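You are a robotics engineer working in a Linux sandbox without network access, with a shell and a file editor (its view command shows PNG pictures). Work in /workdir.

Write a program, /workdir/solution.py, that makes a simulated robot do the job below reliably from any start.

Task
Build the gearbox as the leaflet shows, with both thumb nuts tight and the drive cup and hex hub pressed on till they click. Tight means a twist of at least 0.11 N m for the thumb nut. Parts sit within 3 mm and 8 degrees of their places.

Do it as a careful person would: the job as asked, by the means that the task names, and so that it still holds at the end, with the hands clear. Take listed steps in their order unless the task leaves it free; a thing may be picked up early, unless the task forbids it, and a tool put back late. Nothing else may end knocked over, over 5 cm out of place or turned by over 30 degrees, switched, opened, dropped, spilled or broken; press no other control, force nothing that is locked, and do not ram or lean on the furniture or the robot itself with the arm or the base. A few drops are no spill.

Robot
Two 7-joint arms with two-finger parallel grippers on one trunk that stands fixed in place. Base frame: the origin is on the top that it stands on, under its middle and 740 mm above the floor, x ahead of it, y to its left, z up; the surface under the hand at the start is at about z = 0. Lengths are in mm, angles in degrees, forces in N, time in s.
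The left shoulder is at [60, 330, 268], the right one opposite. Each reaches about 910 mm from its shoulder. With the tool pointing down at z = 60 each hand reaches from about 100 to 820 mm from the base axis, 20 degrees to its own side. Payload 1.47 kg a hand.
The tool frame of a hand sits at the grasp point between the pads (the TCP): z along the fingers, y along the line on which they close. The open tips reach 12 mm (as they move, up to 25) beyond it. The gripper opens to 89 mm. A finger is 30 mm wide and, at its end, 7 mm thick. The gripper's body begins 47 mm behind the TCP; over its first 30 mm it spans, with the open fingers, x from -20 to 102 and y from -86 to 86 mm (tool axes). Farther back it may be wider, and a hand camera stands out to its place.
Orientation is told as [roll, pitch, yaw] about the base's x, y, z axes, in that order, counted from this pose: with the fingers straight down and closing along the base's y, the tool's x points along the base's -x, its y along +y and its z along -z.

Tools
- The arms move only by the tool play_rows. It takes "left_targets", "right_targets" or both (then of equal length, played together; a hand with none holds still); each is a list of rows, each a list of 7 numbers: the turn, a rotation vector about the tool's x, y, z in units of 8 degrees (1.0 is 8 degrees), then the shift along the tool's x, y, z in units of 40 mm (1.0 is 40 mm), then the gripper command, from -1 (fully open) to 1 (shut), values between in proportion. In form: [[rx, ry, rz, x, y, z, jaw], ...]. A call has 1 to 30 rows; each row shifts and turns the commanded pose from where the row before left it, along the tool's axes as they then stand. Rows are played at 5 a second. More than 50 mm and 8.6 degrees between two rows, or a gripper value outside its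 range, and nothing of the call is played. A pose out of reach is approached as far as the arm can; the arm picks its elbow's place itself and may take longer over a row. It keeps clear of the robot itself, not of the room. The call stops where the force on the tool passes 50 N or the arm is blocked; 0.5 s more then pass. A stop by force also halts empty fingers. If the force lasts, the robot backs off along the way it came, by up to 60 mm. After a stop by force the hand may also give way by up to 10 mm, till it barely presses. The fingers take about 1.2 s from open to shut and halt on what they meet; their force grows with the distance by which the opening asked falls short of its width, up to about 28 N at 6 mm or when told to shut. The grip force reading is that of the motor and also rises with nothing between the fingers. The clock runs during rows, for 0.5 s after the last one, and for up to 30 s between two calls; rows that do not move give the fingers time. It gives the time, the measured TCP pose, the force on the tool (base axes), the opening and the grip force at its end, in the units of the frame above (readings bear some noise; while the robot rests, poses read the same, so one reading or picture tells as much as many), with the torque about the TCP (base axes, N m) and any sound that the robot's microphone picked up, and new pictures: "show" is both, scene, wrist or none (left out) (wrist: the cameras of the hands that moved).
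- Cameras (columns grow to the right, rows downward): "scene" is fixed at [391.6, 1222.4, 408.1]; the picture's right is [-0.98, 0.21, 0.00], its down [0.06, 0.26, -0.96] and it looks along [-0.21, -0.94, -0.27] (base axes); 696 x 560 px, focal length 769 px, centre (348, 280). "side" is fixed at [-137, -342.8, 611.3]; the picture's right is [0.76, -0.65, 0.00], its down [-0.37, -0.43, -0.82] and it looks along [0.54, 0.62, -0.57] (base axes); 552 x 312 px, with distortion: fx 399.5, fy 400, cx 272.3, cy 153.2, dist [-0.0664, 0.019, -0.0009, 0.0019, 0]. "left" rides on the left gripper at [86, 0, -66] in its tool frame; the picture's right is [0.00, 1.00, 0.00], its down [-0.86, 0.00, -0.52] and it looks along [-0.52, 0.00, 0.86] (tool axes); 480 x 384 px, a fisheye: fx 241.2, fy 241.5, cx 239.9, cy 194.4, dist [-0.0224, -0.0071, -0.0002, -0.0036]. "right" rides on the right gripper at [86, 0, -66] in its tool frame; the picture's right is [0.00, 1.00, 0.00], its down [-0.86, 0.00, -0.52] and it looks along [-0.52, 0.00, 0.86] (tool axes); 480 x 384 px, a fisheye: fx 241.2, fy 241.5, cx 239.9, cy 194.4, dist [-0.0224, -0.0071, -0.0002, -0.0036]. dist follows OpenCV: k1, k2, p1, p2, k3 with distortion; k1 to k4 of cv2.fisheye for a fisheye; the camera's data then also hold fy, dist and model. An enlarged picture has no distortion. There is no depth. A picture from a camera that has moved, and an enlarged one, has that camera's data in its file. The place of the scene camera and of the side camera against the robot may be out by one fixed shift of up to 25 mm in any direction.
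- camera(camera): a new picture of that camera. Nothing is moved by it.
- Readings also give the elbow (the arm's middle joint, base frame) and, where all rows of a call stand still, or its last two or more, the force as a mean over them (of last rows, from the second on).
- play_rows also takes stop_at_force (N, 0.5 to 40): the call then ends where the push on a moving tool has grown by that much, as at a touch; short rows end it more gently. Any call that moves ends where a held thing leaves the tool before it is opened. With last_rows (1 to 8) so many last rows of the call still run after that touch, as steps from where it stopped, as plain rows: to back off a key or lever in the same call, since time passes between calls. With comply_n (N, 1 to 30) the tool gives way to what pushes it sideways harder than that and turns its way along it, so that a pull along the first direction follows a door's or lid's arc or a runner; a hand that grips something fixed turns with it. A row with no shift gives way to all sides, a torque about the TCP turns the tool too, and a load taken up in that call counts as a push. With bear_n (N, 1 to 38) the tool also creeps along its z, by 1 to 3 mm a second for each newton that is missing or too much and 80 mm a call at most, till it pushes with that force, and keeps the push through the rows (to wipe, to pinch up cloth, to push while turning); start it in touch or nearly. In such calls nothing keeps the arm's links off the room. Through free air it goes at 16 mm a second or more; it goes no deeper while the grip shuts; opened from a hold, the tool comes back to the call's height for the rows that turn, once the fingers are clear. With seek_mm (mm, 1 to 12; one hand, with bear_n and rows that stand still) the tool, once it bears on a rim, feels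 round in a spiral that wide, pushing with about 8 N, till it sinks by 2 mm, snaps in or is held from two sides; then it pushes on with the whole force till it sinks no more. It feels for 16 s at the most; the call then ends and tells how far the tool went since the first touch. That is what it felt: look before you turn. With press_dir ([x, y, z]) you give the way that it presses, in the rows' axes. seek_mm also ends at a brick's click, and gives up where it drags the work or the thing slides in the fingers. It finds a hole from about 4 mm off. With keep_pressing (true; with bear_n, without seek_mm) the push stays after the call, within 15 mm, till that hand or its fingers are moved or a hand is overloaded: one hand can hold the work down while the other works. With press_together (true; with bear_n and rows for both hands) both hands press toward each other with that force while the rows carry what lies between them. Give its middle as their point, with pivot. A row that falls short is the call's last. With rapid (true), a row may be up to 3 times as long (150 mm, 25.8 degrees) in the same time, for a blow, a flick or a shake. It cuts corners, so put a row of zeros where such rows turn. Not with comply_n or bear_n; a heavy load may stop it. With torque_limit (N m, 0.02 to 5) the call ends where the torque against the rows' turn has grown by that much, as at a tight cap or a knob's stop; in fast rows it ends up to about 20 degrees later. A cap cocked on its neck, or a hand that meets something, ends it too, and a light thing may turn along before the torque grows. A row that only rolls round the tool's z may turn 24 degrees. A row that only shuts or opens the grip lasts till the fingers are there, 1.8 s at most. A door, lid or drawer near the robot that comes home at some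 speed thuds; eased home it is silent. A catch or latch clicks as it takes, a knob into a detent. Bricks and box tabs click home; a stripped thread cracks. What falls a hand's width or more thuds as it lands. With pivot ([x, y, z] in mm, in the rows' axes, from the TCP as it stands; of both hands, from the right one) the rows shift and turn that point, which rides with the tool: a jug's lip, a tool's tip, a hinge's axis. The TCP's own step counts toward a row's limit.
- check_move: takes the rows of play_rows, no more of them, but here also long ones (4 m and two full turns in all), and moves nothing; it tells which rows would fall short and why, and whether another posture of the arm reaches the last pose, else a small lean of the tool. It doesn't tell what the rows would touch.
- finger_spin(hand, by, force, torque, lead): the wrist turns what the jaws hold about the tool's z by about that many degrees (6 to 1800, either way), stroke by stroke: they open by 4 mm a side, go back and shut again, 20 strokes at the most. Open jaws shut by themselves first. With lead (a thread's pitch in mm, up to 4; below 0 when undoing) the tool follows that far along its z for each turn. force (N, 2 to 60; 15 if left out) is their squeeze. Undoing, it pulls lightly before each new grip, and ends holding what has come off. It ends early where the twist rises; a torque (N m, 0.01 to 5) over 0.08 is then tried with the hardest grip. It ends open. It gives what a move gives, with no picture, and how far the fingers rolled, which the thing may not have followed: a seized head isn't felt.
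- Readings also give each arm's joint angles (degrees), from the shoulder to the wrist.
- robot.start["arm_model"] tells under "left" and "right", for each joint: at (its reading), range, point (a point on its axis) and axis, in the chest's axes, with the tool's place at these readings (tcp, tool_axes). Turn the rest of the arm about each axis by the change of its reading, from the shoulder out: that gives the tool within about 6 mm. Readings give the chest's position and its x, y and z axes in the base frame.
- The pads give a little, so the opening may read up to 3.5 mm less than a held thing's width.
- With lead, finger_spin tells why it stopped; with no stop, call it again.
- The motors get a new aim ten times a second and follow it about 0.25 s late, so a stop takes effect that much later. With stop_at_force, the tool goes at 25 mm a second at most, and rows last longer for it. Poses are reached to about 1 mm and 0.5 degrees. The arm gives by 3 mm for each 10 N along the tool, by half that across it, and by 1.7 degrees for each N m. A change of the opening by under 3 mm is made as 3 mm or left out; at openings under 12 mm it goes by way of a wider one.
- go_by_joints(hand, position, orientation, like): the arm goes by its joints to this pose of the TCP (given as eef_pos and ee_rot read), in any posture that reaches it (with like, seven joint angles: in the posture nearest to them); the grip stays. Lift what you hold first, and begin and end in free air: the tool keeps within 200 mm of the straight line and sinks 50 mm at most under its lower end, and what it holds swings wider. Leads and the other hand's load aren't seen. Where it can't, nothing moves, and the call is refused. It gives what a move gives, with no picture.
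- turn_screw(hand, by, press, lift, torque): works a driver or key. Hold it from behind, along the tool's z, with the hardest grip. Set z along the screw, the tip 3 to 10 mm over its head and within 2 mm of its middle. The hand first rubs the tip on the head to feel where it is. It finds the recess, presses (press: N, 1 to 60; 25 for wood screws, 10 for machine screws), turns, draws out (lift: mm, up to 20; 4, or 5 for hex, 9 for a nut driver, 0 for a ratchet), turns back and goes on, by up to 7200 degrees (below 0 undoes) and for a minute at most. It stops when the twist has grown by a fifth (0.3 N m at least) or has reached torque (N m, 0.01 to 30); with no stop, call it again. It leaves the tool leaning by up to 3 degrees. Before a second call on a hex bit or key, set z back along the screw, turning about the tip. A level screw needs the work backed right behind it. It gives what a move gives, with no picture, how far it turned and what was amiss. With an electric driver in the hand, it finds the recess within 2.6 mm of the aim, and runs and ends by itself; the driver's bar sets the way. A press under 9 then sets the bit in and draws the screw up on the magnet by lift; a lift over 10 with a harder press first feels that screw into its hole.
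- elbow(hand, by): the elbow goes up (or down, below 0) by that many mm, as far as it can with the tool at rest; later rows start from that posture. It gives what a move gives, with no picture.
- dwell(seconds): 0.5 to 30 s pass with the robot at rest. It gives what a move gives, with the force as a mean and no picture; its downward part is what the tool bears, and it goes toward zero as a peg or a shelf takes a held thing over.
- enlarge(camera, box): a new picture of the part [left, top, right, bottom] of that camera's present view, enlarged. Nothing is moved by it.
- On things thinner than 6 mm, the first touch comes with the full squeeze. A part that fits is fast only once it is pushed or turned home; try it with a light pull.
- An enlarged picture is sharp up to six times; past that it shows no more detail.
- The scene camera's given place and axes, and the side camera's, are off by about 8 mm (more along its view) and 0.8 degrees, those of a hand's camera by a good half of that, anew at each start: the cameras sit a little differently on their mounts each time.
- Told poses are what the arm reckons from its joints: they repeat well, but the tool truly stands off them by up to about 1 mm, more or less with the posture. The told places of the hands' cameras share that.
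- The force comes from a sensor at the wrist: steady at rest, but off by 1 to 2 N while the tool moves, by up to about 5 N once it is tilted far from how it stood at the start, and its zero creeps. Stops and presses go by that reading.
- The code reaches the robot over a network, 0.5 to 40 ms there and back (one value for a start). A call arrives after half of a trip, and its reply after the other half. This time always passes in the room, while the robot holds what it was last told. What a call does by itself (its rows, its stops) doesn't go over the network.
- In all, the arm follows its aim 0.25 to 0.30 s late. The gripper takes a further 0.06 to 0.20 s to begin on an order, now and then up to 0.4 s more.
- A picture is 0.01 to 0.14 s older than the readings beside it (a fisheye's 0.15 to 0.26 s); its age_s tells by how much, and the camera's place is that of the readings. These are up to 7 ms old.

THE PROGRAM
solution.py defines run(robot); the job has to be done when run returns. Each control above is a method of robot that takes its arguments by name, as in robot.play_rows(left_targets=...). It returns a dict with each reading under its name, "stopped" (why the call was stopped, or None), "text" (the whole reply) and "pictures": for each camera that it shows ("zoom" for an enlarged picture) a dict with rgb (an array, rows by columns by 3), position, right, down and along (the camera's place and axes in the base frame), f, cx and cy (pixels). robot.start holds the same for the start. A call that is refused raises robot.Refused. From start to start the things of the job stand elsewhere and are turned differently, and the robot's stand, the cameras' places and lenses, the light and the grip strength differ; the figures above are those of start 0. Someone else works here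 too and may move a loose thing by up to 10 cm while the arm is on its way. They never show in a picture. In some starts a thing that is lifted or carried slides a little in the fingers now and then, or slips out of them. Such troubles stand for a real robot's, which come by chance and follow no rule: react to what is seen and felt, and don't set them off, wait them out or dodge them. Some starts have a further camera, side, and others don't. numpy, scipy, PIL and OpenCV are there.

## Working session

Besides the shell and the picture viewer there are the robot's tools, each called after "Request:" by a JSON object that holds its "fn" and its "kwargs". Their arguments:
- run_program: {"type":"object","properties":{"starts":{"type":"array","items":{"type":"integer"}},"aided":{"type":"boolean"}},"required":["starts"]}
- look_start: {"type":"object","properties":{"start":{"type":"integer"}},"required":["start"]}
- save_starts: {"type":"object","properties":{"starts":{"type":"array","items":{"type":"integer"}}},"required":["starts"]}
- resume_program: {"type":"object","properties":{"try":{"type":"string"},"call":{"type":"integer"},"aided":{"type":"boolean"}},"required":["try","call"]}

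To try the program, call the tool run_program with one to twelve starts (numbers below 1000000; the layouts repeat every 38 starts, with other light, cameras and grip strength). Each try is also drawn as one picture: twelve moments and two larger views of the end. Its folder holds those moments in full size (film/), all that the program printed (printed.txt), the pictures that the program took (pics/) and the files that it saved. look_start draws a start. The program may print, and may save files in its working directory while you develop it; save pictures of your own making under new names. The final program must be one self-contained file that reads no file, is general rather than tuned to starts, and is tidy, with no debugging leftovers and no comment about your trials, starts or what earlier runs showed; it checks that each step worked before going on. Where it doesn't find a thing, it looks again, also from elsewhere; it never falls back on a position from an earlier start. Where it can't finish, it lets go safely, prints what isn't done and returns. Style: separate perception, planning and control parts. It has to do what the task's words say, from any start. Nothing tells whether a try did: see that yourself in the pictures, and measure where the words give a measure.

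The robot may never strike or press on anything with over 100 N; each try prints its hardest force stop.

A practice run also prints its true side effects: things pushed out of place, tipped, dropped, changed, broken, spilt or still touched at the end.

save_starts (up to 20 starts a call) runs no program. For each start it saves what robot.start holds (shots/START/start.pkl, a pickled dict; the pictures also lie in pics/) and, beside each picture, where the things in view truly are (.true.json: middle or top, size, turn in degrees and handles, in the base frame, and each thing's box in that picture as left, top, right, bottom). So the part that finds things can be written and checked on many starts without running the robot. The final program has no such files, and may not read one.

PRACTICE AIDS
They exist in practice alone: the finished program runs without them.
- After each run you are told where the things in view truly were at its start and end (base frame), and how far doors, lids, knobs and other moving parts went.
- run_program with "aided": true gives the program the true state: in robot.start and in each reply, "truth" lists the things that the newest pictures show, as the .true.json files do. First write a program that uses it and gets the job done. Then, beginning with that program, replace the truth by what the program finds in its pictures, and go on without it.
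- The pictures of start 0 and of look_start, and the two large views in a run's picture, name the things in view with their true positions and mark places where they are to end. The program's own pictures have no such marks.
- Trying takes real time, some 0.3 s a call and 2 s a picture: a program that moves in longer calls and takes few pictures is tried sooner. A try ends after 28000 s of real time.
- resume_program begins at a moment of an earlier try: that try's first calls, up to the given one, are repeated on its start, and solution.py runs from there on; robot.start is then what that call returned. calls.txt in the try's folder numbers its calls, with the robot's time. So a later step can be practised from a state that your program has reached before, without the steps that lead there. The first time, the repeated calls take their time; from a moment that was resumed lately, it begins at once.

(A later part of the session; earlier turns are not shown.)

```bash
cd /workdir && sed -n 330,604p src/40_plan.py
```

```text
    def nearest(self, stops):
        """The best of these stops, counting the way there."""
        return min(stops, default=None,
                   key=lambda stop: stop.cost + effort(self.arms[stop.hand].joints, stop.above.joints))

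    def transfer(self, thing, goals, hands):
        """The best way to take a thing such that the same hand can leave it at one of these poses."""
        options, enough = [], np.inf
        for least, hold in ranked_holds(self.bench.model(thing.kind), turns_of(thing.kind, thing.pose), goals):
            if least > enough:
                break
            for hand in hands:
                takes = self.takes(hand, thing, hold)
                leaves = self.leaves(hand, hold, goals, thing) if takes else []
                for take in takes if leaves else ():
                    onward = min(leave.cost + effort(take.above.joints, leave.above.joints) for leave in leaves)
                    cost = hold.cost + take.cost + effort(self.arms[hand].joints, take.above.joints) + onward
                    options.append(Transfer(thing, hold, take, cost))
                    enough = min(enough, max(least + 0.3, cost - 3.0))
        return cheapest(options)

    def way_to(self, goals, things, hands):
        """How to take one of these things toward these poses, in one go or by way of a rest, if at all."""
        base = self.bench.base.pose[:3, 3]
        things = sorted(things, key=lambda thing: distance(thing.pose[:3, 3], base))
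        transfers = itertools.chain(
            (self.transfer(thing, goals, hands) for thing in things),
            (self.transfer(thing, rests, hands) for thing in things
             for rests in self.stages(self.bench.model(thing.kind), goals, thing)))
        return next(filter(None, transfers), None)

    def shove(self, thing):
        """A stop beside a thing, and the push from there that slides it into the open, if there is one."""
        kind, around = self.bench.model(thing.kind), self.fixtures() + self.bench.loose(thing)
        body = Balls(apply(thing.pose, kind.flesh[::len(kind.flesh) // 300 + 1]), 0.0, 1.0)
        slides = []
        for way, length in itertools.product(np.c_[polygon(18, 1.0), np.zeros(18)], (30, 55, 85)):
            rooms = leeway(body.at(slid(way, length)), around, 40)[1:].min(axis=0)
            if rooms.min() > min(rooms[0], 2) - 2 and rooms[-1] > rooms[0] + 4:
                slides.append((length / 8 - min(rooms[-1], 35), way, length))
        for (_, way, length), hand in itertools.product(sorted(slides, key=lambda slide: slide[0]), self.hands):
            for stop in sorted(self.behind(hand, thing, way), key=lambda stop: stop.cost):
                tools = slid(way, length + 6) @ stop.at.tool
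                tools = np.vstack([tools, slid(UP, LIFT)[::4] @ pose(-6 * way) @ tools[-1]])
                _, costs = self.postures(hand, tools, hand_balls(0), self.obstacles(hand, thing),
                                         [stop.at.joints] * len(tools))
                if np.isfinite(costs).all():
                    return stop, pose((length + 6) * way)
        return None, None

    def behind(self, hand, thing, way):
        """The stops from which shut fingers can push a thing this way."""
        kind, tools = self.bench.model(thing.kind), []
        low = np.r_[self.bench.heart(thing)[:2], apply(thing.pose, kind.flesh)[:, 2].min() + 8]
        for yaw, tilt, side in itertools.product(range(0, 360, 90), range(-60, 61, 30), (0, -7, 7)):
            centred = pose(low + side * np.cross(UP, way)) @ pad_pose(0, tilt, 12 * np.sign(tilt), heading(way) + yaw)
            backed = slid(-way, kind.shape.size + 45) @ centred
            clear = leeway(hand_balls(0).at(backed), [Obstacle(kind.plain, thing.pose, 3.0)])[1] >= 1
            tools += list(backed[clear][:1])
        return [stop for straight in (LIFT, 0.0)
                for stop in self.stops(hand, np.array(tools).reshape(-1, 4, 4), 0, 0, self.obstacles(hand), straight)]

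    def way_down(self, hand, load, goals):
        """Where to set a load down on its way to these poses."""
        stages = self.stages(load.model, goals)
        if load.kind is BASE:
            stages = itertools.chain([goals], stages)
        if stop := next(filter(None, (self.nearest(self.leaves(hand, load.hold, rests)) for rests in stages)), None):
            return stop
        raise Failed(f"there is no room to set the {load.kind.name} down")

    def stages(self, kind, goals, thing=None):
        """Sets of poses in which to set a part down on its way to the goals; the better sets come first."""
        tilts = sorted(tilt for tilt in kind.rests if not thing or tilt < tilt_of(thing.pose) + 30)
        rests = [self.rests(kind, tilt, thing) for tilt in tilts]
        for poses in itertools.chain((self.handy(kind, each, goals, thing) for each in rests), rests):
            yield from (shift(z=drop) @ poses for drop in DROPS if len(poses))

    def handy(self, kind, rests, goals, thing):
        """Those of these resting poses from which one grip brings a part to one of the goals."""
        poses = []
        for (_, hold), hand in itertools.product(ranked_holds(kind, rests, goals), self.hands):
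            if len(poses) < 12 and self.leaves(hand, hold, goals, thing):
                stops = self.stops(hand, rests @ hold.tool, hold.width, hold.width + 12, self.obstacles(hand, thing))
                poses += [turns_of(kind, stop.at.tool @ inverse(hold.tool))
                          for stop in sorted(stops, key=lambda stop: stop.cost)[:6]]
        return np.vstack(poses + [NO_POSES])

    def pressing(self, seat):
        """The stop at which shut fingertips stand on a cap that is pressed home."""
        top = self.bench.base.pose @ seat.pose(CAP_PRESSED + seat.kind.shape.hull[:, 2].max())
        tools = pose(top[:3, 3]) @ SPINS @ leaning(0) @ shift(z=-tip_reach(0))
        stop = self.nearest([stop for hand in HANDS
                             for stop in self.stops(hand, tools, 0, 0, self.obstacles(hand, self.bench.base))])
        if not stop:
            raise Failed(f"neither hand can press on the {seat.name}")
        return stop

    def seat_goals(self, seat):
        return turns_of(seat.kind, self.bench.base.pose @ seat.pose(seat.release))

    def can_fit(self, seat, base):
        """Whether a hand has room to put a part in this seat while the base has this pose."""
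        goals = turns_of(seat.kind, base @ seat.pose(seat.release))
        return any(self.leaves(hand, hold, goals, self.bench.base, *self.bench.all(seat.kind))
                   for _, hold in ranked_holds(seat.kind, goals, goals) for hand in HANDS)

    def free_spots(self, without=None):
        """Points of the bench that both hands reach, and how much room there is round each."""
        spots = np.array([(x, y, 0.0) for x in range(160, 480, 20) for y in range(-300, 301, 20)])
        away = cdist([arm.kinematics.shoulder[:2] for arm in self.arms.values()], spots[:, :2])
        spots = spots[(away.min(axis=0) > 250) & (away.max(axis=0) < 660)]
        around = self.fixtures() + self.bench.loose(without)
        return spots, np.min([each.gap(spots + 5 * UP, np.inf) for each in around], axis=0)

    def rests(self, kind, tilt, without=None):
        """Poses at a few roomy spots in which a part can be set down at this tilt."""
        spots, room = self.free_spots(without)
        worth = np.minimum(room, kind.shape.size + 70) - np.abs(spots[:, 1]) / 10
        worth[room < kind.shape.size + 8] = -np.inf
        goals = []
        for _ in range(3):
            spot = spots[worth.argmax()]
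            if np.isfinite(worth.max()):
                yaws = range(0, 360, 30) if tilt % 180 or not kind.round else (0,)
                goals += [turns_of(kind, kind.resting(tilt, yaw, spot)) for yaw in yaws]
            worth[np.linalg.norm(spots - spot, axis=1) < 70] = -np.inf
        return np.vstack(goals + [NO_POSES])

    # ---- the thumb nuts ----

    def tightening(self, seat, base, built):
        """How to hold the gearbox at this pose by its other end, and turn the nut of this seat."""
        far = next(other for other in NUTS if other is not seat)
        height, width = (NUT_SEATED + 9, 17.3) if far in built else (NUT_SEATED + 6, 4.9)
        grips = np.array([base @ far.pose(height) @ spin @ pad_pose(width, tilt, -12)
                          for spin in SPINS for tilt in (-60, -50, -35)])
        shut = Stack([(BASE.shape, np.zeros(3), True)]
                     + [(other.kind.plain, other.pose()[:3, 3], True) for other in GEARS + [LID]])
        room = self.fixtures() + self.bench.loose(self.bench.base)
        options = []
        for spinner in HANDS:
            circle = self.circle(spinner, pose((base @ seat.pose(NUT_GRIP_HEIGHT))[:3, 3]), room)
            if circle:
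                holders = self.stops(other_hand(spinner), grips, width, width + 14, room + [Obstacle(shut, base)])
                for holder in sorted(holders, key=lambda stop: stop.cost)[:24]:
                    options += self.free_arc(circle, holder, width)
        for option in sorted(options, key=lambda option: option.cost)[:12]:
            hand, around = option.spinner.hand, room + [Obstacle(shut, base), self.body_at(option.holder)]
            if self.route(hand, option.spinner.above, around, self.parking(hand)):
                return option
        return None

    def body_at(self, stop):
        return self.arms[stop.hand].kinematics.body(stop.at.joints, stop.at.tool, stop.opening)

    def circle(self, hand, centre, obstacles):
        """The stops round a nut, in the order of tightening, over the range of the last joint."""
        tools = np.array([centre @ pad_pose(NUT_OPENING, 0, 0, yaw) for yaw in range(0, 360, 12)])
        stops = self.stops(hand, tools, NUT_OPENING, NUT_OPENING, obstacles)
        return sorted((stop for stop in stops if abs(stop.at.joints[6]) < 160),
                      key=lambda stop: stop.at.joints[6] * self.arms[hand].kinematics.sense)

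    def free_arc(self, circle, holder, width):
        """The longest run of stops in the circle that keeps clear of the holding arm, if any will do."""
        hand, other = circle[0].hand, [self.body_at(holder)]
        free = np.ones(len(circle), bool)
        for postures in zip(*((stop.at, stop.above) for stop in circle)):
            balls = hand_balls(NUT_OPENING).at(np.array([posture.tool for posture in postures]))
            joints = np.array([posture.joints for posture in postures])
            free &= np.vstack([leeway(balls, other), self.arm_leeway(hand, joints, balls, other)]).min(axis=0) >= 1
        wrists = np.array([stop.at.joints[6] for stop in circle])[free]
        runs = np.split(np.flatnonzero(free), np.flatnonzero(np.abs(np.diff(wrists)) > 13) + 1)
        run = max(runs, key=len)
        run = run[max(0, len(run) - 23) // 2:][:23]
        if len(run) < 10:
            return []
        first = circle[run[0]]
        return [Tightening(holder, width, first, 12.0 * (len(run) - 1), holder.cost + first.cost + 60 / len(run))]

    # ---- the base's place ----

    def suits(self, base, spare=0.0):
        """Whether the rest of the work can be done with the base at this pose, even if it stands off by spare."""
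        offs = polygon(4, spare) if spare else [(0, 0)]
        seats = [seat for seat in SEATS if seat not in self.bench.built]
        return (all(self.can_fit(seat, shift(*off) @ base) for off in offs for seat in seats)
                and all(self.tightening(seat, base, NUTS[:k]) for k, seat in enumerate(NUTS)))

    def better_places(self):
        """A few free poses for the base that suit the rest of the work."""
        spots, _ = self.free_spots()
        poses = np.array([pose(spot) @ spin for spot in spots for spin in SPINS[:12:2]])
        inner = Balls(np.array([(x, 0, 5.0) for x, _ in LOBES]), np.array(LOBES)[:, 1], None).at(poses)
        room = np.min([(each.gap(inner.centres, 90) - inner.radii).min(axis=1)
                       for each in self.fixtures() + self.bench.loose(self.bench.base)], axis=0)
        worth = np.minimum(room, 35) - np.abs(poses[:, 1, 3]) / 8 - np.abs(poses[:, 0, 3] - 300) / 10
        roomy = (poses[k] for k in np.argsort(-worth)[:120] if room[k] > 12)
        places = list(itertools.islice((place for place in roomy if self.suits(place, 5)), 3))
        if not places:
            raise Failed("there is no free place for the base that both hands reach")
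        return np.array(places + [place @ SPINS[12] for place in places])

    # ---- routes ----

    def route(self, hand, goal, obstacles=None, start=None):
        """Postures through which the arm can swing to the goal with what it holds, if there are any.

        From a given start, only the plain routes are tried.
        """
        arm, plain = self.arms[hand], start is not None
        start = start or Posture(arm.tool, arm.joints)
        obstacles = obstacles or self.fixtures() + self.bench.loose() + [self.arms[other_hand(hand)].body()]
        ends = self.route_leeway(hand, np.array([start.joints, goal.joints]), obstacles).min(axis=1)
        ends = np.where(ends > 1, 0.7 * ends, 1.3 * np.minimum(ends, 0) - 1)

        @cache
        def room(a, b):
            least = self.route_leeway(hand, between(a.joints, b.joints), obstacles).min(axis=1)
            return least[least < ends].min(initial=np.inf)

        first, last = self.raised(hand, start), self.raised(hand, goal)
        middles = self.waypoints(hand, start.joints, goal.joints)
        routes = ([[]] + [[via] for via in first + last] + [list(vias) for vias in zip(first, last)]
                  + [[via] for via in middles] + [[a, via, b] for a, b in zip(first, last) for via in middles])
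        detours = ([a, via, b] for via in self.detours(hand, start.joints, goal.joints, obstacles)
                   for a, b in ((start, goal), (first[0], last[0])))
        for wanted, tried in ((3, routes[:10]), (1, routes[:10] if plain else itertools.chain(routes, detours))):
            for vias in tried:
                if all(room(a, b) >= wanted for a, b in itertools.pairwise([start, *vias, goal])):
                    return [via for via in vias if via is not start and via is not goal] + [goal]
        return None

    def route_leeway(self, hand, joints, obstacles):
        arm = self.arms[hand]
        balls = arm.balls().at(arm.kinematics.forward(joints)[0])
        balls = Balls(balls.centres, balls.radii, np.maximum(balls.margins, 3))
        return np.vstack([leeway(balls, obstacles), self.arm_leeway(hand, joints, balls, obstacles)])

    def raised(self, hand, posture):
        """Postures higher up than this one, the higher ones also nearer to the middle of the reach."""
        kinematics = self.arms[hand].kinematics
        outward = (posture.tool[:3, 3] - kinematics.shoulder) * (1, 1, 0)
        back = unit(outward) * np.clip(400 - np.linalg.norm(outward), -80, 80)
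        tools = np.array([pose(share * back + lift * UP) @ posture.tool
                          for share, lift in ((0, 50), (0.5, 110), (1, 200))])
        joints, solved = kinematics.solve(tools, [posture.joints] * len(tools))
        return [Posture(tools[k], joints[k]) if solved[k] else posture for k in range(len(tools))]

    def waypoints(self, hand, start, goal):
        """Upright postures over the bench through which to go round things."""
        kinematics = self.arms[hand].kinematics
        tools = np.array([upright_tool(kinematics.shoulder, bearing, radius, height)
                          for radius, height in ((400, 200), (330, 330))
                          for bearing in ((start[0] + goal[0]) / 2 * kinematics.sense, 0)])
        upright, _ = kinematics.solve(tools)
        joints = np.vstack([np.c_[upright[:, :6], np.full(len(upright), roll)] for roll in (goal[6], start[6], 0)])
        return [Posture(*each) for each in zip(kinematics.forward(joints)[0], joints)]

    def detours(self, hand, start, goal, obstacles):
        """Roomy postures scattered round the way from one posture to another."""
        kinematics, random = self.arms[hand].kinematics, np.random.default_rng(0)
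        joints = start + random.random((400, 1)) * (goal - start)
        joints += random.normal(size=(400, 7)) * (25, 15, 5, 15, 5, 15, 60)
        joints = joints[kinematics.slack(joints) > 0]
        joints = joints[self.route_leeway(hand, joints, obstacles).min(axis=0) > 3][:50]
        yield from (Posture(*each) for each in zip(kinematics.forward(joints)[0], joints))


def between(start, goal):
    """Joint angles at close steps from one posture to another."""
    steps = np.abs((goal - start) / (1.5, 1.5, 1.5, 1.5, 3, 3, 6)).max()
    return np.linspace(start, goal, int(steps) + 2)
```

```bash
cd /workdir && cat src/15_kit.py src/17_body.py
```

```text
# ======================================================================================
# The kit: its parts, their colours, and the order of assembly
# ======================================================================================

@dataclass(frozen=True)
class Colour:
    """Ranges of hue (degrees), saturation, and brightness against the bench around."""
    hue: tuple
    saturation: tuple
    brightness: tuple

    def likeness(self, rgb, around):
        """From 0 to 1: how well each pixel has this colour, given the grey of the bench around it."""
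        def within(values, bounds, softness):
            return np.clip(1 + np.minimum(values - bounds[0], bounds[1] - values) / softness, 0, 1)

        hue, saturation, _ = cv2.split(cv2.cvtColor(rgb / 255, cv2.COLOR_RGB2HSV))
        middle = np.mean(self.hue)
        return (within(middle + wrap(hue - middle), self.hue, 10) * within(saturation, self.saturation, 0.1)
                * within(rgb.mean(axis=2) / (around + 0.5), self.brightness, 0.25))


@dataclass(frozen=True)
class Section:
    """A stretch of a part that can be gripped, with the heights and yaws that the pads may have."""
    foot: float
    top: float
    width: float
    heights: tuple
    cost: float = 0.0
    x: float = 0.0
    yaws: tuple = (0,)


@dataclass(frozen=True, eq=False)
class Kind:
    """A kind of part.

    plain is its shape without fine detail. It looks the same after a turn by period, and if it
    is round, its turn does not matter. rests are the tilts at which it can lie on a flat top.
    """
    name: str
    colour: Colour
    shape: Shape
    plain: Shape
    period: float = 0.0
    round: bool = True
    rests: tuple = (0,)
    sections: tuple = ()
    count: int = 1

    @cached_property
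    def heart(self):
        """The middle of its wide pieces, where its colour shows most."""
        solids = self.plain.solids
        return np.average([(*solid.at, (solid.foot + solid.top) / 2) for solid in solids], axis=0,
                          weights=[solid.radius ** 4 * (solid.top - solid.foot) for solid in solids])

    @cached_property
    def flesh(self):
        """Points on it and inside it."""
        return np.vstack([self.heart + (self.plain.hull - self.heart) * scale
                          for scale in ((1, 1, 1), (0.5, 0.5, 1), (0.5, 0.5, 0))])

    def resting(self, tilt, yaw, heart):
        """Its pose at this tilt and yaw, on the level and with its heart above this point."""
        turned = turn("yz", (tilt, yaw))
        lowest = apply(turned, self.shape.hull)[:, 2].min()
        return pose(np.subtract(heart, np.r_[apply(turned, self.heart)[:2], lowest])) @ turned


def gear(name, colour, length, wheels, rests, sections):
    core = [Column(4, 0, length, (1, 1)), Column(6, 6.5, 27.1)]
    shape = Shape(core + [Column(toothed(teeth), foot, top) for teeth, foot, top in wheels])
    plain = Shape(core + [Column(0.625 * teeth + 0.7, foot, top) for teeth, foot, top in wheels])
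    return Kind(name, colour, shape, plain, 360 / wheels[0][0], rests=rests, sections=sections)


def simple(name, colour, shape, **more):
    return Kind(name, colour, shape, shape, **more)


IN, MIDDLE, OUT = AXES = (-31.25, 0.0, 31.25)
STUDS = (-60.0, 66.1)
PEGS = [(x, y) for x in (-42, 0, 42) for y in (-21, 21)]
RACK_SHOULDER = 13.0
LOBES = [(-50.95, 18.1), (0.1, 28.15), (31.3, 29.15), (58.4, 17.0)]
OUTLINE = hull_of([(x, 0, radius) for x, radius in LOBES])
ORANGE = Colour((6, 28), (0.55, 1), (1.2, 9))

BASE = simple(
    "base", Colour((165, 225), (0.05, 0.3), (1.35, 9)),
    Shape([Column(OUTLINE, 0, 10, (0, 0.5))]
          + [Column(2.45, 10, 53.9, (0, 0.95), (x, 0)) for x in STUDS],
          [Column(11.16, 5, 10, (0, 0.8), (x, 0)) for x in AXES]),
    round=False, sections=(Section(0, 10, 57.5, (6.5,), 0, 15, (0, 180)),
                           *(Section(10, 53, 4.9, (24,), 3, x, range(0, 360, 20)) for x in STUDS)))
COVER = simple(
    "cover", Colour((185, 225), (0.6, 1), (0.8, 9)),
    Shape([Column(OUTLINE, 0, 33, (0, 0.5))],
          [Column(11.2, 27.6, 33, (0, 0.8), (x, 0)) for x in AXES]
          + [Column(5.1, 25.2, 27.7, at=(x, 0)) for x in AXES]
          + [Column(2.8, 25.2, 33, (0, 0.85), (x, 0)) for x in STUDS]
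          + [Column(hull_of([(x, 0, radius - 3) for x, radius in LOBES]), -0.01, 25.21)]),
    round=False, sections=(Section(0, 33, 57.5, (20,), 0, 15, (0, 180)),))
BEARING = simple(
    "bearing", Colour((-25, 35), (0.1, 0.55), (1.2, 9)),
    Shape([Column(11, 0, 7, (0.5, 0.5))], [Column(4, 0, 7, (0.7, 0.7))],
          [ring(radius, z) for radius in (6.25, 9.35) for z in (0, 7)]),
    rests=(0, 90), sections=(Section(0, 7, 22, (7,)),), count=6)
INPUT = gear("input gear", Colour((42, 70), (0.45, 1), (0.8, 9)), 55, [(16, 8.4, 16.4)],
             (0, 101), (Section(28, 55, 8, (44, 36)), Section(17, 27, 12, (22.5,), 0.5)))
CLUSTER = gear("cluster gear", Colour((0, 360), (0, 0.17), (1.4, 9)), 42,
               [(34, 8.4, 16.4), (14, 16.4, 25.4)], (0, 26, 127),
               (Section(28, 42, 8, (34, 38)), Section(8.4, 16.4, 43, (12.4,), 2.0)))
OUTPUT = gear("output gear", Colour((115, 162), (0.45, 1), (0.8, 9)), 55, [(36, 17.4, 25.4)],
              (0, 40, 125), (Section(28, 55, 8, (44, 36)), Section(17.4, 25.4, 45.5, (21.4,), 2.0)))
NUT = simple(
    "thumb nut", Colour((35, 65), (0.35, 0.9), (1.1, 9)),
    Shape([Column(5.3, 0, 4), Column(8.65, 4, 13, (0.2, 0.45))], [Column(2.8, 0, 13, (0.5, 0.5))]),
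    rests=(0, 180, 90), sections=(Section(4, 13, 17.7, (9, 6.5, 4)),), count=2)
CUP_GROOVES = [ring(7.9, z) for z in (16.4, 19.7)]
CUP = Kind(
    "drive cup", Colour((-28, 2), (0.55, 1), (0.5, 9)),
    Shape([Column(7.9, 0, 26, (0.3, 0.3))],
          [Column(4.14, 0, 12, (0.9, 0)), Column(box(9, 2.15), 19.9, 26.01)],
          CUP_GROOVES + [upright_line(corner, 20, 26) for corner in box(7.6, 2.15)]),
    Shape([Column(7.9, 0, 26, (0.3, 0.3))], [Column(4.14, 0, 12, (0.9, 0))], CUP_GROOVES),
    180, rests=(0, 90, 180), sections=(Section(0, 26, 15.8, (19, 13, 8)),))
HUB = simple(
    "hex hub", Colour((0, 360), (0, 1), (0, 0.6)),
    Shape([Column(7.9, 0, 16, (0.3, 0)), Column(polygon(6, 9.75)[::-1, ::-1], 16, 24, (0.5, 0.5))],
          [Column(4.14, 0, 12, (0.9, 0))]),
    period=60, rests=(0, 88, 180),
    sections=(Section(16, 24, 19.3, (19,)), Section(0, 16, 15.8, (8,), 1.0)))
BEARING_RACK = simple(
    "bearing rack", ORANGE,
    Shape([Column(rounded_box(61, 40, 7.5), 0, 6, (0, 0.5))]
          + [Column(7, 6, RACK_SHOULDER, at=peg, drawn=False) for peg in PEGS]
          + [Column(3.5, RACK_SHOULDER, 17, at=peg, drawn=False) for peg in PEGS]),
    period=180, round=False)
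GEAR_RACK = simple("gear rack", ORANGE, Shape([Column(rounded_box(82, 25, 7.5), 0, 11, (0, 0.5))]),
                   period=180, round=False)
RACK_DEPTHS = {BEARING_RACK: 6.0, GEAR_RACK: 12.0}
KINDS = (COVER, BASE, BEARING_RACK, GEAR_RACK, OUTPUT, CLUSTER, INPUT, CUP, NUT, HUB, BEARING)


@dataclass(frozen=True)
class Seat:
    """A part's place on the base, with the heights of its foot on the way in.

    The part may first touch at meet. The hand lowers it toward lowest, till it pushes with
    force, and may let go once it is under enough. Left alone, it then stays at home.
    """
    name: str
    kind: Kind
    x: float
    meet: float
    enough: float
    lowest: float
    home: float
    force: float = 4.0

    @property
    def highest(self):
        """The height above which a part has not gone in: nuts and caps are still to be driven down."""
        return {NUT: self.meet - 2, CUP: self.meet, HUB: self.meet}.get(self.kind, self.home + 2.2)

    @property
    def release(self):
        """The height at which there has to be room for the fingers to open."""
        return self.home if self.kind in (CUP, HUB) else self.enough + 1

    def pose(self, height=None):
        return shift(self.x, 0, self.home if height is None else height)


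AXIS_NAMES = dict(zip(AXES, ("IN", "middle", "OUT")))
LOWER_BEARINGS = [Seat(f"{AXIS_NAMES[x]} bearing in the base", BEARING, x, 10, 9.2, 5.5, 5) for x in AXES]
GEARS = [Seat(kind.name, kind, x, 12, 8, 5, 5.5) for kind, x in zip((INPUT, CLUSTER, OUTPUT), AXES)]
LID = Seat("cover", COVER, 0, 35.5, 13, 9.5, 10, 6.0)
NUTS = [Seat(f"{end} thumb nut", NUT, x, 54, 51.5, 47, 47.6, 3.0) for end, x in zip(("IN", "OUT"), STUDS)]
UPPER_BEARINGS = [Seat(f"{AXIS_NAMES[x]} bearing in the cover", BEARING, x, 47.5 if x == MIDDLE else 60.5,
                       43, 38.5, 37.6) for x in AXES]
CAPS = [Seat(kind.name, kind, x, 60.5, 56, 44, 53, 9.5) for kind, x in ((CUP, IN), (HUB, OUT))]
SEATS = LOWER_BEARINGS + GEARS + [LID] + NUTS + UPPER_BEARINGS + CAPS
NUT_WIDTH, NUT_SEATED, NUT_PITCH, NUT_TWIST = 17.7, 43.0, 0.8, 0.11
CAP_PRESSED = 44.6

LEAFLET_WIDTH = 420.0
LEAFLET = Shape([Column([(0, 0), (196, 0), (196, 150), (140, 268), (132, 268)],
                        -LEAFLET_WIDTH / 2, LEAFLET_WIDTH / 2)])


# ======================================================================================
# The robot's body
# ======================================================================================

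OPEN = 88.8
LINK_RADIUS, SHOULDER_ROOM = 62.0, 34.0
JOINT_MARGINS = (10, 10, 10, 3, 10, 10, 8)
PAD_HALF_WIDTH, PAD_LENGTH = 15.0, 36.0
FINGER = Shape([Column(box(16, 3.5), 0, 42, at=(0, 3.5)), Column(box(8, 3.5), 8.5, 50, at=(0, 10)),
                Column(box(15, 10), 39, 72, at=(0, 14))])
PALM = Shape([Column(box(38, 42), -110, -46)])
TRUNK = [Obstacle(Shape([Column(55, 0, 85)]), slack=3), Obstacle(Block((-105, -35, 80), (62, 35, 120)), slack=3),
         Obstacle(Block((-200, -35, 120), (25, 35, 700)), slack=3)]
ARM_STAND = Shape([Column(63, 0, 9), Column(48, 9, 160), Column(66, 160, 330), Column(box(32, 24), 9, 75, at=(-70, 0))])
STAND_GUARD = Balls(np.array([[16.0, 0.0, 75.0]]), np.array([77.0]), None)


def tip_reach(width):
    """How far the fingertips stand beyond the TCP at this opening."""
    return np.sqrt(55.0 ** 2 - (width / 2 - 8.9) ** 2) - 30.04


def hand_shapes(tool, width):
    """The palm and both fingers, each as a shape with its pose."""
    finger = shift(0, -width / 2, tip_reach(width)) @ turn("x", 180)
    return [(PALM, tool)] + [(FINGER, tool @ turn("z", side) @ finger) for side in (0, 180)]


@cache
def hand_balls(opening, closing_to=None):
    """Balls that fill the hand, in the tool's frame, with the tips as far out as they will come."""
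    tip, pad = tip_reach(opening if closing_to is None else closing_to), opening / 2
    finger = ([(x, pad + y, tip - 1, 1, 1) for x in (-14, 14) for y in (1, 6)]
              + [(x, pad + 3.5, tip - z, 3.5, 1) for x in (-11.5, -4, 4, 11.5) for z in (3.5, 11, 22, 36)]
              + [(x, pad + 9.5, tip - z, 4, 1) for x in (-4, 4) for z in (12.5, 22, 32)]
              + [(0, pad + 12, tip - 52, 17, 2), (0, 37 + 0.33 * opening, -45, 20, 4),
                 (0, 22, -72, 30, 4), (0, 16, -105, 38, 5), (0, 16, -135, 38, 5)])
    camera = [(92, 0, -68, 22, 5), (70, 0, -95, 10, 5), (50, 0, -120, 10, 5)]
    wrist = [(-46, 0, -95, 24, 5), (0, 0, -170, 45, 8), (0, 0, -210, 45, 8), (0, 0, -247, 45, 8)]
    rows = np.vstack([finger, np.multiply(finger, (1, -1, 1, 1, 1)), camera, wrist])
    return Balls(rows[:, :3], rows[:, 3], rows[:, 4])


class Kinematics:
    """Forward and inverse kinematics of one arm, for many postures at once."""

    def __init__(self, model, chest):
        self.zero = np.array(model["at"], float)
        self.low, self.high = np.array(model["range"], float).T + np.outer((1, -1), JOINT_MARGINS)
        self.points = np.array(model["point"], float) + chest
        self.axes = unit(model["axis"])
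        tool_axes = Rotation.from_matrix(np.array(model["tool_axes"]).T).as_matrix()
        self.tool = pose(np.array(model["tcp"]) + chest, tool_axes)
        self.shoulder = self.points[0]
        self.sense = np.sign(self.axes[0, 2])
        self.skew = np.array([np.cross(np.eye(3), axis) for axis in self.axes])
        self.stand = Obstacle(ARM_STAND, shift(*self.shoulder[:2]), 2.0)
        self.guard = Obstacle(STAND_GUARD, self.stand.pose)

    def forward(self, joints):
        """Gives the tool's poses, and each joint's point and axis."""
        change = np.radians(np.atleast_2d(joints) - self.zero)
        count = len(change)
        rotation, offset = np.tile(np.eye(3), (count, 1, 1)), np.zeros((count, 3))
        points, axes = np.empty((count, 7, 3)), np.empty((count, 7, 3))
        for i, skew in enumerate(self.skew):
            points[:, i] = rotation @ self.points[i] + offset
            axes[:, i] = rotation @ self.axes[i]
            angle = change[:, i, None, None]
            rotation = rotation @ (np.eye(3) + np.sin(angle) * skew + (1 - np.cos(angle)) * (skew @ skew))
            offset = points[:, i] - rotation @ self.points[i]
        motion = np.tile(np.eye(4), (count, 1, 1))
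        motion[:, :3, :3], motion[:, :3, 3] = rotation, offset
        return motion @ self.tool, points, axes

    def solve(self, tools, seeds=None):
        """Joint angles for these tool poses, and which of them are well within the arm's range.

        The elbow stays as in the seeds, or upright, unless the last joint would pass its end.
        """
        joints, solved = self.converge(tools, self.elbow_up(tools) if seeds is None else seeds, 2)
        wrists = joints[:, 6] if seeds is None else np.array(seeds)[:, 6]
        for swivel, side in itertools.product((0, 60, -60), (1, -1)):
            cramped = np.flatnonzero(~solved & (np.abs(joints[:, 6]) > self.high[6]))
            if len(cramped):
                swung = joints[cramped] + (-swivel, 0, swivel, 0, 0, 0, 0)
                swung[:, 6] = side * np.sign(wrists[cramped]) * (self.high[6] - 1)
                swung, better = self.converge(tools[cramped], swung, 6)
                joints[cramped[better]], solved[cramped[better]] = swung[better], True
        return joints, solved

    def converge(self, tools, seeds, fixed):
        """Newton's method from these seeds, with one joint held still."""
        joints = np.array(seeds, float)
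        free, lever = np.delete(np.arange(7), fixed), 200.0
        miss = np.full(len(joints), np.inf)
        busy = np.arange(len(joints))
        for _ in range(20):
            if not len(busy):
                break
            now, points, axes = self.forward(joints[busy])
            twist = Rotation.from_matrix(tools[busy, :3, :3] @ now[:, :3, :3].transpose(0, 2, 1)).as_rotvec()
            error = np.c_[tools[busy, :3, 3] - now[:, :3, 3], lever * twist]
            miss[busy] = np.linalg.norm(error, axis=1)
            jacobian = np.concatenate([np.cross(axes, now[:, None, :3, 3] - points), lever * axes], axis=2)[:, free]
            normal = jacobian @ jacobian.transpose(0, 2, 1) + 25.0 * np.eye(6)
            step = np.degrees(np.linalg.solve(normal, jacobian @ error[..., None])[..., 0])
            joints[busy[:, None], free] += step / np.maximum(1, np.abs(step).max(axis=1, keepdims=True) / 35)
            busy = busy[miss[busy] > 0.2]
        joints[:, ::2] = wrap(joints[:, ::2])
        stretch = np.linalg.norm(self.forward(joints)[1][:, 5] - self.shoulder, axis=1)
        fold = joints[:, 3] + np.minimum(np.abs(joints[:, 4]), 45) / 11
        easy = (self.slack(joints) > 0) & (stretch < 635) & (fold < self.high[3]) & (np.abs(joints[:, 2]) < 110)
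        return joints, (miss < 1.0) & easy

    def elbow_up(self, tools):
        """Postures from which to solve for these tool poses."""
        wrist = tools[:, :3, 3] - 247 * tools[:, :3, 2] - self.shoulder
        bearing = np.degrees(np.arctan2(wrist[:, 1], wrist[:, 0]))
        yaw = np.degrees(np.arctan2(-tools[:, 0, 1], tools[:, 1, 1]))
        joints = np.tile([0.0, 10.0, 0.0, 115.0, 0.0, 55.0, 0.0], (len(tools), 1))
        joints[:, 0] = self.sense * bearing
        joints[:, 6] = wrap(self.sense * (bearing - yaw) - 180)
        return joints

    def slack(self, joints):
        """How far the joint that is nearest to the end of its safe range stands from it."""
        return np.minimum(joints - self.low, self.high - joints).min(axis=-1)

    def links(self, joints):
        """Balls that fill the upper arm, and balls that fill the forearm with the elbow."""
        _, points, axes = self.forward(joints)
        upper = [points[:, 0] + back * self.sense * axes[:, 2] for back in (0, 100, 200)]
        fore = [points[:, 5] - back * self.sense * axes[:, 4] for back in (0, 70, 140, 210, 280)]
        return (Balls(np.stack(upper, axis=1), np.array([100.0, 70, 65]), np.full(3, 10.0)),
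                Balls(np.stack(fore + [points[:, 3]], axis=1), np.array([60.0, 50, 50, 50, 55, 80]),
                      np.full(6, 10.0)))

    def body(self, joints, tool, width):
        """The whole arm with its hand, as an obstacle, with the room that the robot keeps round its shoulder."""
        upper, fore = self.links(joints)
        upper = Balls(upper.centres, upper.radii + SHOULDER_ROOM, upper.margins)
        return Obstacle(upper + fore + hand_balls(round(width)).at(tool[None]))
```

```bash
cd /workdir && cat src/50_arm.py src/00_head.py
```

```text
# ======================================================================================
# Control: the moves of one arm
# ======================================================================================

STILL = np.zeros(6)


@dataclass(eq=False)
class Load:
    """The part in a hand."""
    kind: Kind
    model: Kind
    hold: Hold


class Arm:
    """One arm with its last readings.

    Its aim is the pose that it was last told to take. While it works among things, it knows its way out.
    """

    def __init__(self, robot, hand):
        self.robot, self.hand = robot, hand
        self.kinematics = Kinematics(robot.start["arm_model"][hand], np.array(robot.start["chest position"]))
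        self.load, self.way_out, self.snaps = None, (), 0
        self.read(robot.start)
        self.aim, self.opening = self.tool, self.width
        self.lens = View(robot.camera(camera=hand)["pictures"][hand])
        self.mount = inverse(self.tool) @ self.lens.told

    def read(self, reply):
        self.tool = tool_pose(reply[f"{self.hand}_eef_pos"], reply[f"{self.hand}_ee_rot"])
        self.joints = np.array(reply[f"{self.hand}_joint angles"], float)
        self.width = reply[f"{self.hand}_grip_width"]
        self.push = reply[f"{self.hand}_force"][2]
        self.twist = reply[f"{self.hand}_ft_torque"][2]
        self.snaps += bool(re.search(r"heard:.*(snap|click)", reply["text"]))

    # ---- its shape ----

    @property
    def eye(self):
        return (self.tool @ self.mount)[:3, 3]

    def balls(self):
        """The hand with its load, in the tool's frame."""
        balls = hand_balls(round(self.width))
        if not self.load:
            return balls
        hull = self.load.model.plain.hull
        points = apply(inverse(self.load.hold.tool), hull[::len(hull) // 90 + 1])
        return balls + Balls(points, np.ones(len(points)), np.full(len(points), 2.0))

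    def body(self):
        return self.kinematics.body(self.joints, self.tool, self.width)

    def shapes(self):
        """The hand and the load, as shapes with their poses."""
        load = [(self.load.model.plain, self.tool @ inverse(self.load.hold.tool))] if self.load else []
        return hand_shapes(self.tool, self.width) + load

    # ---- calls ----

    def call(self, control, **arguments):
        """Makes one call, and tells whether the force or twist asked for ended it."""
        try:
            reply = control(**arguments)
        except self.robot.Refused as refusal:
            raise Balked(f"a move of the {self.hand} arm was refused: {refusal}",
                         self.hand, self.aim, arguments.get("like")) from None
        self.read(reply)
        stopped = reply["stopped"] or ""
        if self.load and ("left the tool" in stopped or not self.grips(self.load.hold.width)):
            lost, self.load = Lost(f"the {self.load.kind.name} left the fingers", self.tool[:3, 3] * (1, 1, 0)), None
            self.rest()
            self.aim = self.tool
            raise lost
        if stopped:
            self.aim = self.tool
        if stopped and "asked" not in stopped:
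            raise Balked(stopped, self.hand, self.tool)
        return bool(stopped)

    def play(self, steps, openings=None, **options):
        """Plays steps, each a shift and a rotation vector; tells whether a touch ended them."""
        jaws = np.clip(1 - 2 * np.array(openings or [self.opening] * len(steps)) / OPEN, -1, 1)
        rows = np.c_[np.array(steps)[:, 3:] / 8, np.array(steps)[:, :3] / 40, jaws].tolist()
        for first in range(0, len(steps), 30):
            if self.call(self.robot.play_rows, **{f"{self.hand}_targets": rows[first:first + 30]}, **options):
                return True
            self.aim = reduce(np.matmul, map(nudge, steps[first:first + 30]), self.aim)
        return False

    def rest(self):
        self.call(self.robot.dwell, seconds=0.5)

    def grips(self, width):
        return width - 4.5 < self.width < width + 2.5

    def set_fingers(self, opening):
        """Opens the fingers to this width; at 0 they shut on what is between them."""
        if abs(opening - self.opening) > 1:
            self.opening = opening
            self.play([STILL])

    # ---- moves ----

    def move(self, *tools, step=40.0, settle=False, **options):
        """Goes straight from each of these poses to the next; tells whether a touch ended it."""
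        steps = [each for start, goal in itertools.pairwise((self.aim, *tools)) for each in steps_to(start, goal, step)]
        touched = self.play(steps + [STILL] * 2 * settle, **options)
        if not touched and not is_near(self.tool, self.aim, 5, 3):
            self.aim = self.tool
            raise Balked(f"the {self.hand} arm fell short", self.hand, tools[-1])
        return touched

    def follow(self, route):
        """Goes through these postures, and comes to rest at the last."""
        for posture in route:
            if is_near(self.tool, posture.tool, 100, 20) and np.abs(posture.joints - self.joints).max() < 25:
                self.move(posture.tool, step=25)
            else:
                self.swing(posture)
        self.rest()

    def swing(self, posture):
        """Goes by the joints, in legs so plain that the robot has no cause to take another way."""
        for legs in range(int(np.abs(posture.joints - self.joints)[:4].max() / 80) + 1, 9):
            joints = np.linspace(self.joints, posture.joints, 8 * legs + 1)
            tools = self.kinematics.forward(joints)[0]
            if all(is_plain(tools[first:first + 9]) for first in range(0, 8 * legs, 8)):
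                break
        for like, tool in zip(joints[8::8], [*tools[8:-1:8], posture.tool]):
            self.call(self.robot.go_by_joints, hand=self.hand, position=tool[:3, 3].tolist(),
                      orientation=orientation_of(tool).tolist(), like=like.tolist())
            self.aim = tool

    def feel(self, tool, force):
        """Goes slowly toward a pose, till something pushes back with this force."""
        self.play(steps_to(self.aim, tool, 2), stop_at_force=force)

    def ease(self, free):
        """Rises till the push is as it was when free, so that a springy catch cannot throw the load off."""
        for _ in range(10):
            if self.push > free + 0.7:
                self.play(steps_to(self.aim, shift(z=1.5) @ self.aim, 2))

    def enter(self, stop):
        """Comes down to a stop, and tells whether it got near enough."""
        self.way_out = stop.way_out
        touched = self.move(*stop.way_in, step=5, stop_at_force=5)
        return is_near(self.tool, stop.at.tool, 2.5 if touched else 3.6, 2)

    def back_out(self):
        shifts, self.way_out = self.way_out, ()
        if not is_near(self.tool, self.aim, 3, 2):
            self.aim = self.tool
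        self.move(*(each @ self.aim for each in shifts), step=20, settle=True)
        if not is_near(self.tool, self.aim, 1.6, 1):
            self.aim = self.tool

    def stroke(self, angle, opening, **options):
        """Turns a nut by this angle and goes back for a new grip; tells whether its twist ended that."""
        forth = rolls(angle, 23.9)
        return self.play(forth + [STILL] + [-step for step in forth] + [STILL],
                         [0] * len(forth) + [opening] * (len(forth) + 1) + [0], **options)

    def bear(self, force):
        """Pushes along the tool with this force for a moment."""
        self.play([STILL] * 8, bear_n=force)

    def let_up(self):
        """Rises out of a push, after which the aim may lie deeper than the tool got."""
        self.play([np.array([0, 0, -12.0, 0, 0, 0])] * 5 + [STILL] * 2)
        self.aim, self.way_out = self.tool, ()


def steps_to(start, goal, step):
    """Equal steps along the straight way between two poses."""
    motion = six_of(inverse(start) @ goal)
    count = int(max(np.linalg.norm(motion[:3]) / step, np.linalg.norm(motion[3:]) / 7)) + 1
    poses = [nudge(motion * k / count) for k in range(count + 1)]
    return [six_of(inverse(a) @ b) for a, b in itertools.pairwise(poses)]


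def rolls(angle, step):
    """Equal steps round the tool's own axis that follow a nut's thread."""
    count = int(abs(angle) / step) + 1
    return [np.array([0, 0, NUT_PITCH / 360, 0, 0, 1]) * angle / count] * count


def is_plain(tools):
    """Whether a path neither sags nor strays nor sways far from the straight way between its ends."""
    line = np.linspace(tools[0], tools[-1], len(tools))
    stray, sway = (np.linalg.norm(off, axis=1).max() for off in ((tools - line)[:, :3, 3], (tools - line)[:, 2, :3]))
    return tools[:, 2, 3].min() > line[:, 2, 3].min() - 35 and stray < 150 and sway < 0.25


def is_near(a, b, length, angle):
    apart = six_of(inverse(a) @ b)
    return np.linalg.norm(apart[:3]) < length and np.linalg.norm(apart[3:]) < angle


"""Assembles the gearbox of the leaflet with a two-armed robot.

The file begins with geometry and the shapes of the kit and the robot. Then come perception,
planning and control, and last the job itself. Lengths are in mm, angles in degrees, forces in N.
"""
import itertools
import re
from dataclasses import dataclass, field, replace
from functools import cache, cached_property, partial, reduce

import cv2
import numpy as np
from scipy import ndimage
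from scipy.optimize import least_squares
from scipy.spatial.distance import cdist
from scipy.spatial.transform import Rotation

HANDS = ("left", "right")
UP = np.array([0.0, 0.0, 1.0])


class Failed(Exception):
    """A step did not work; the message tells what was seen or felt."""


class Balked(Failed):
    """Something went wrong at this pose of a hand; if joints are given, the robot refused to take them."""

    def __init__(self, message, hand, tool, joints=None):
        super().__init__(message)
        self.hand, self.tool, self.joints = hand, tool, joints


class Lost(Failed):
    """A part is not where it was: it was moved, or it left the fingers."""

    def __init__(self, message, near):
        super().__init__(message)
        self.near = near


# ======================================================================================
# Geometry: poses are 4 x 4 matrices
# ======================================================================================

def pose(position=(0, 0, 0), rotation=None):
    matrix = np.eye(4)
    matrix[:3, 3] = position
    if rotation is not None:
        matrix[:3, :3] = rotation
    return matrix


def shift(x=0.0, y=0.0, z=0.0):
    return pose((x, y, z))


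def turn(axes, angles):
    return pose(rotation=Rotation.from_euler(axes, angles, degrees=True).as_matrix())


def nudge(six):
    """The pose given by a shift and a rotation vector."""
    return pose(six[:3], Rotation.from_rotvec(six[3:], degrees=True).as_matrix())


def six_of(matrix):
    return np.r_[matrix[:3, 3], Rotation.from_matrix(matrix[:3, :3]).as_rotvec(degrees=True)]


def inverse(matrix):
    rotation = matrix[:3, :3].T
    return pose(-rotation @ matrix[:3, 3], rotation)


def apply(matrix, points):
    return np.asarray(points, float) @ matrix[:3, :3].T + matrix[:3, 3]


def unit(vectors):
    vectors = np.asarray(vectors, float)
    return vectors / np.maximum(np.linalg.norm(vectors, axis=-1, keepdims=True), 1e-12)


def distance(a, b):
    return float(np.linalg.norm(np.subtract(a, b)))


def wrap(angle, period=360.0):
    return (angle + period / 2) % period - period / 2


def heading(vector):
    return float(np.degrees(np.arctan2(vector[1], vector[0])))


def angle_between(a, b):
    return float(np.degrees(np.arccos(np.clip(unit(a) @ unit(b), -1, 1))))


def tilt_of(matrix):
    return angle_between(matrix[:3, 2], UP)


def turn_onto(a, b):
    """The smallest rotation matrix that takes direction a to direction b."""
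    axis = np.cross(a, b)
    if np.linalg.norm(axis) < 1e-9:
        axis = np.cross(a, (0.6, 0.8, 0.0))
    return Rotation.from_rotvec(unit(axis) * angle_between(a, b), degrees=True).as_matrix()


TOOL_DOWN = pose(rotation=np.diag([-1.0, 1.0, -1.0]))


def leaning(yaw, tilt=0.0):
    """The tool turned to this yaw and leaning; with a positive tilt its camera goes lower."""
    return turn("yz", (-tilt, yaw)) @ TOOL_DOWN


def tool_pose(position, orientation):
    """The tool's pose from a position and the roll, pitch and yaw that the robot tells."""
    return pose(position) @ turn("xyz", orientation) @ TOOL_DOWN


def orientation_of(tool):
    return Rotation.from_matrix((tool @ TOOL_DOWN)[:3, :3]).as_euler("xyz", degrees=True)
```

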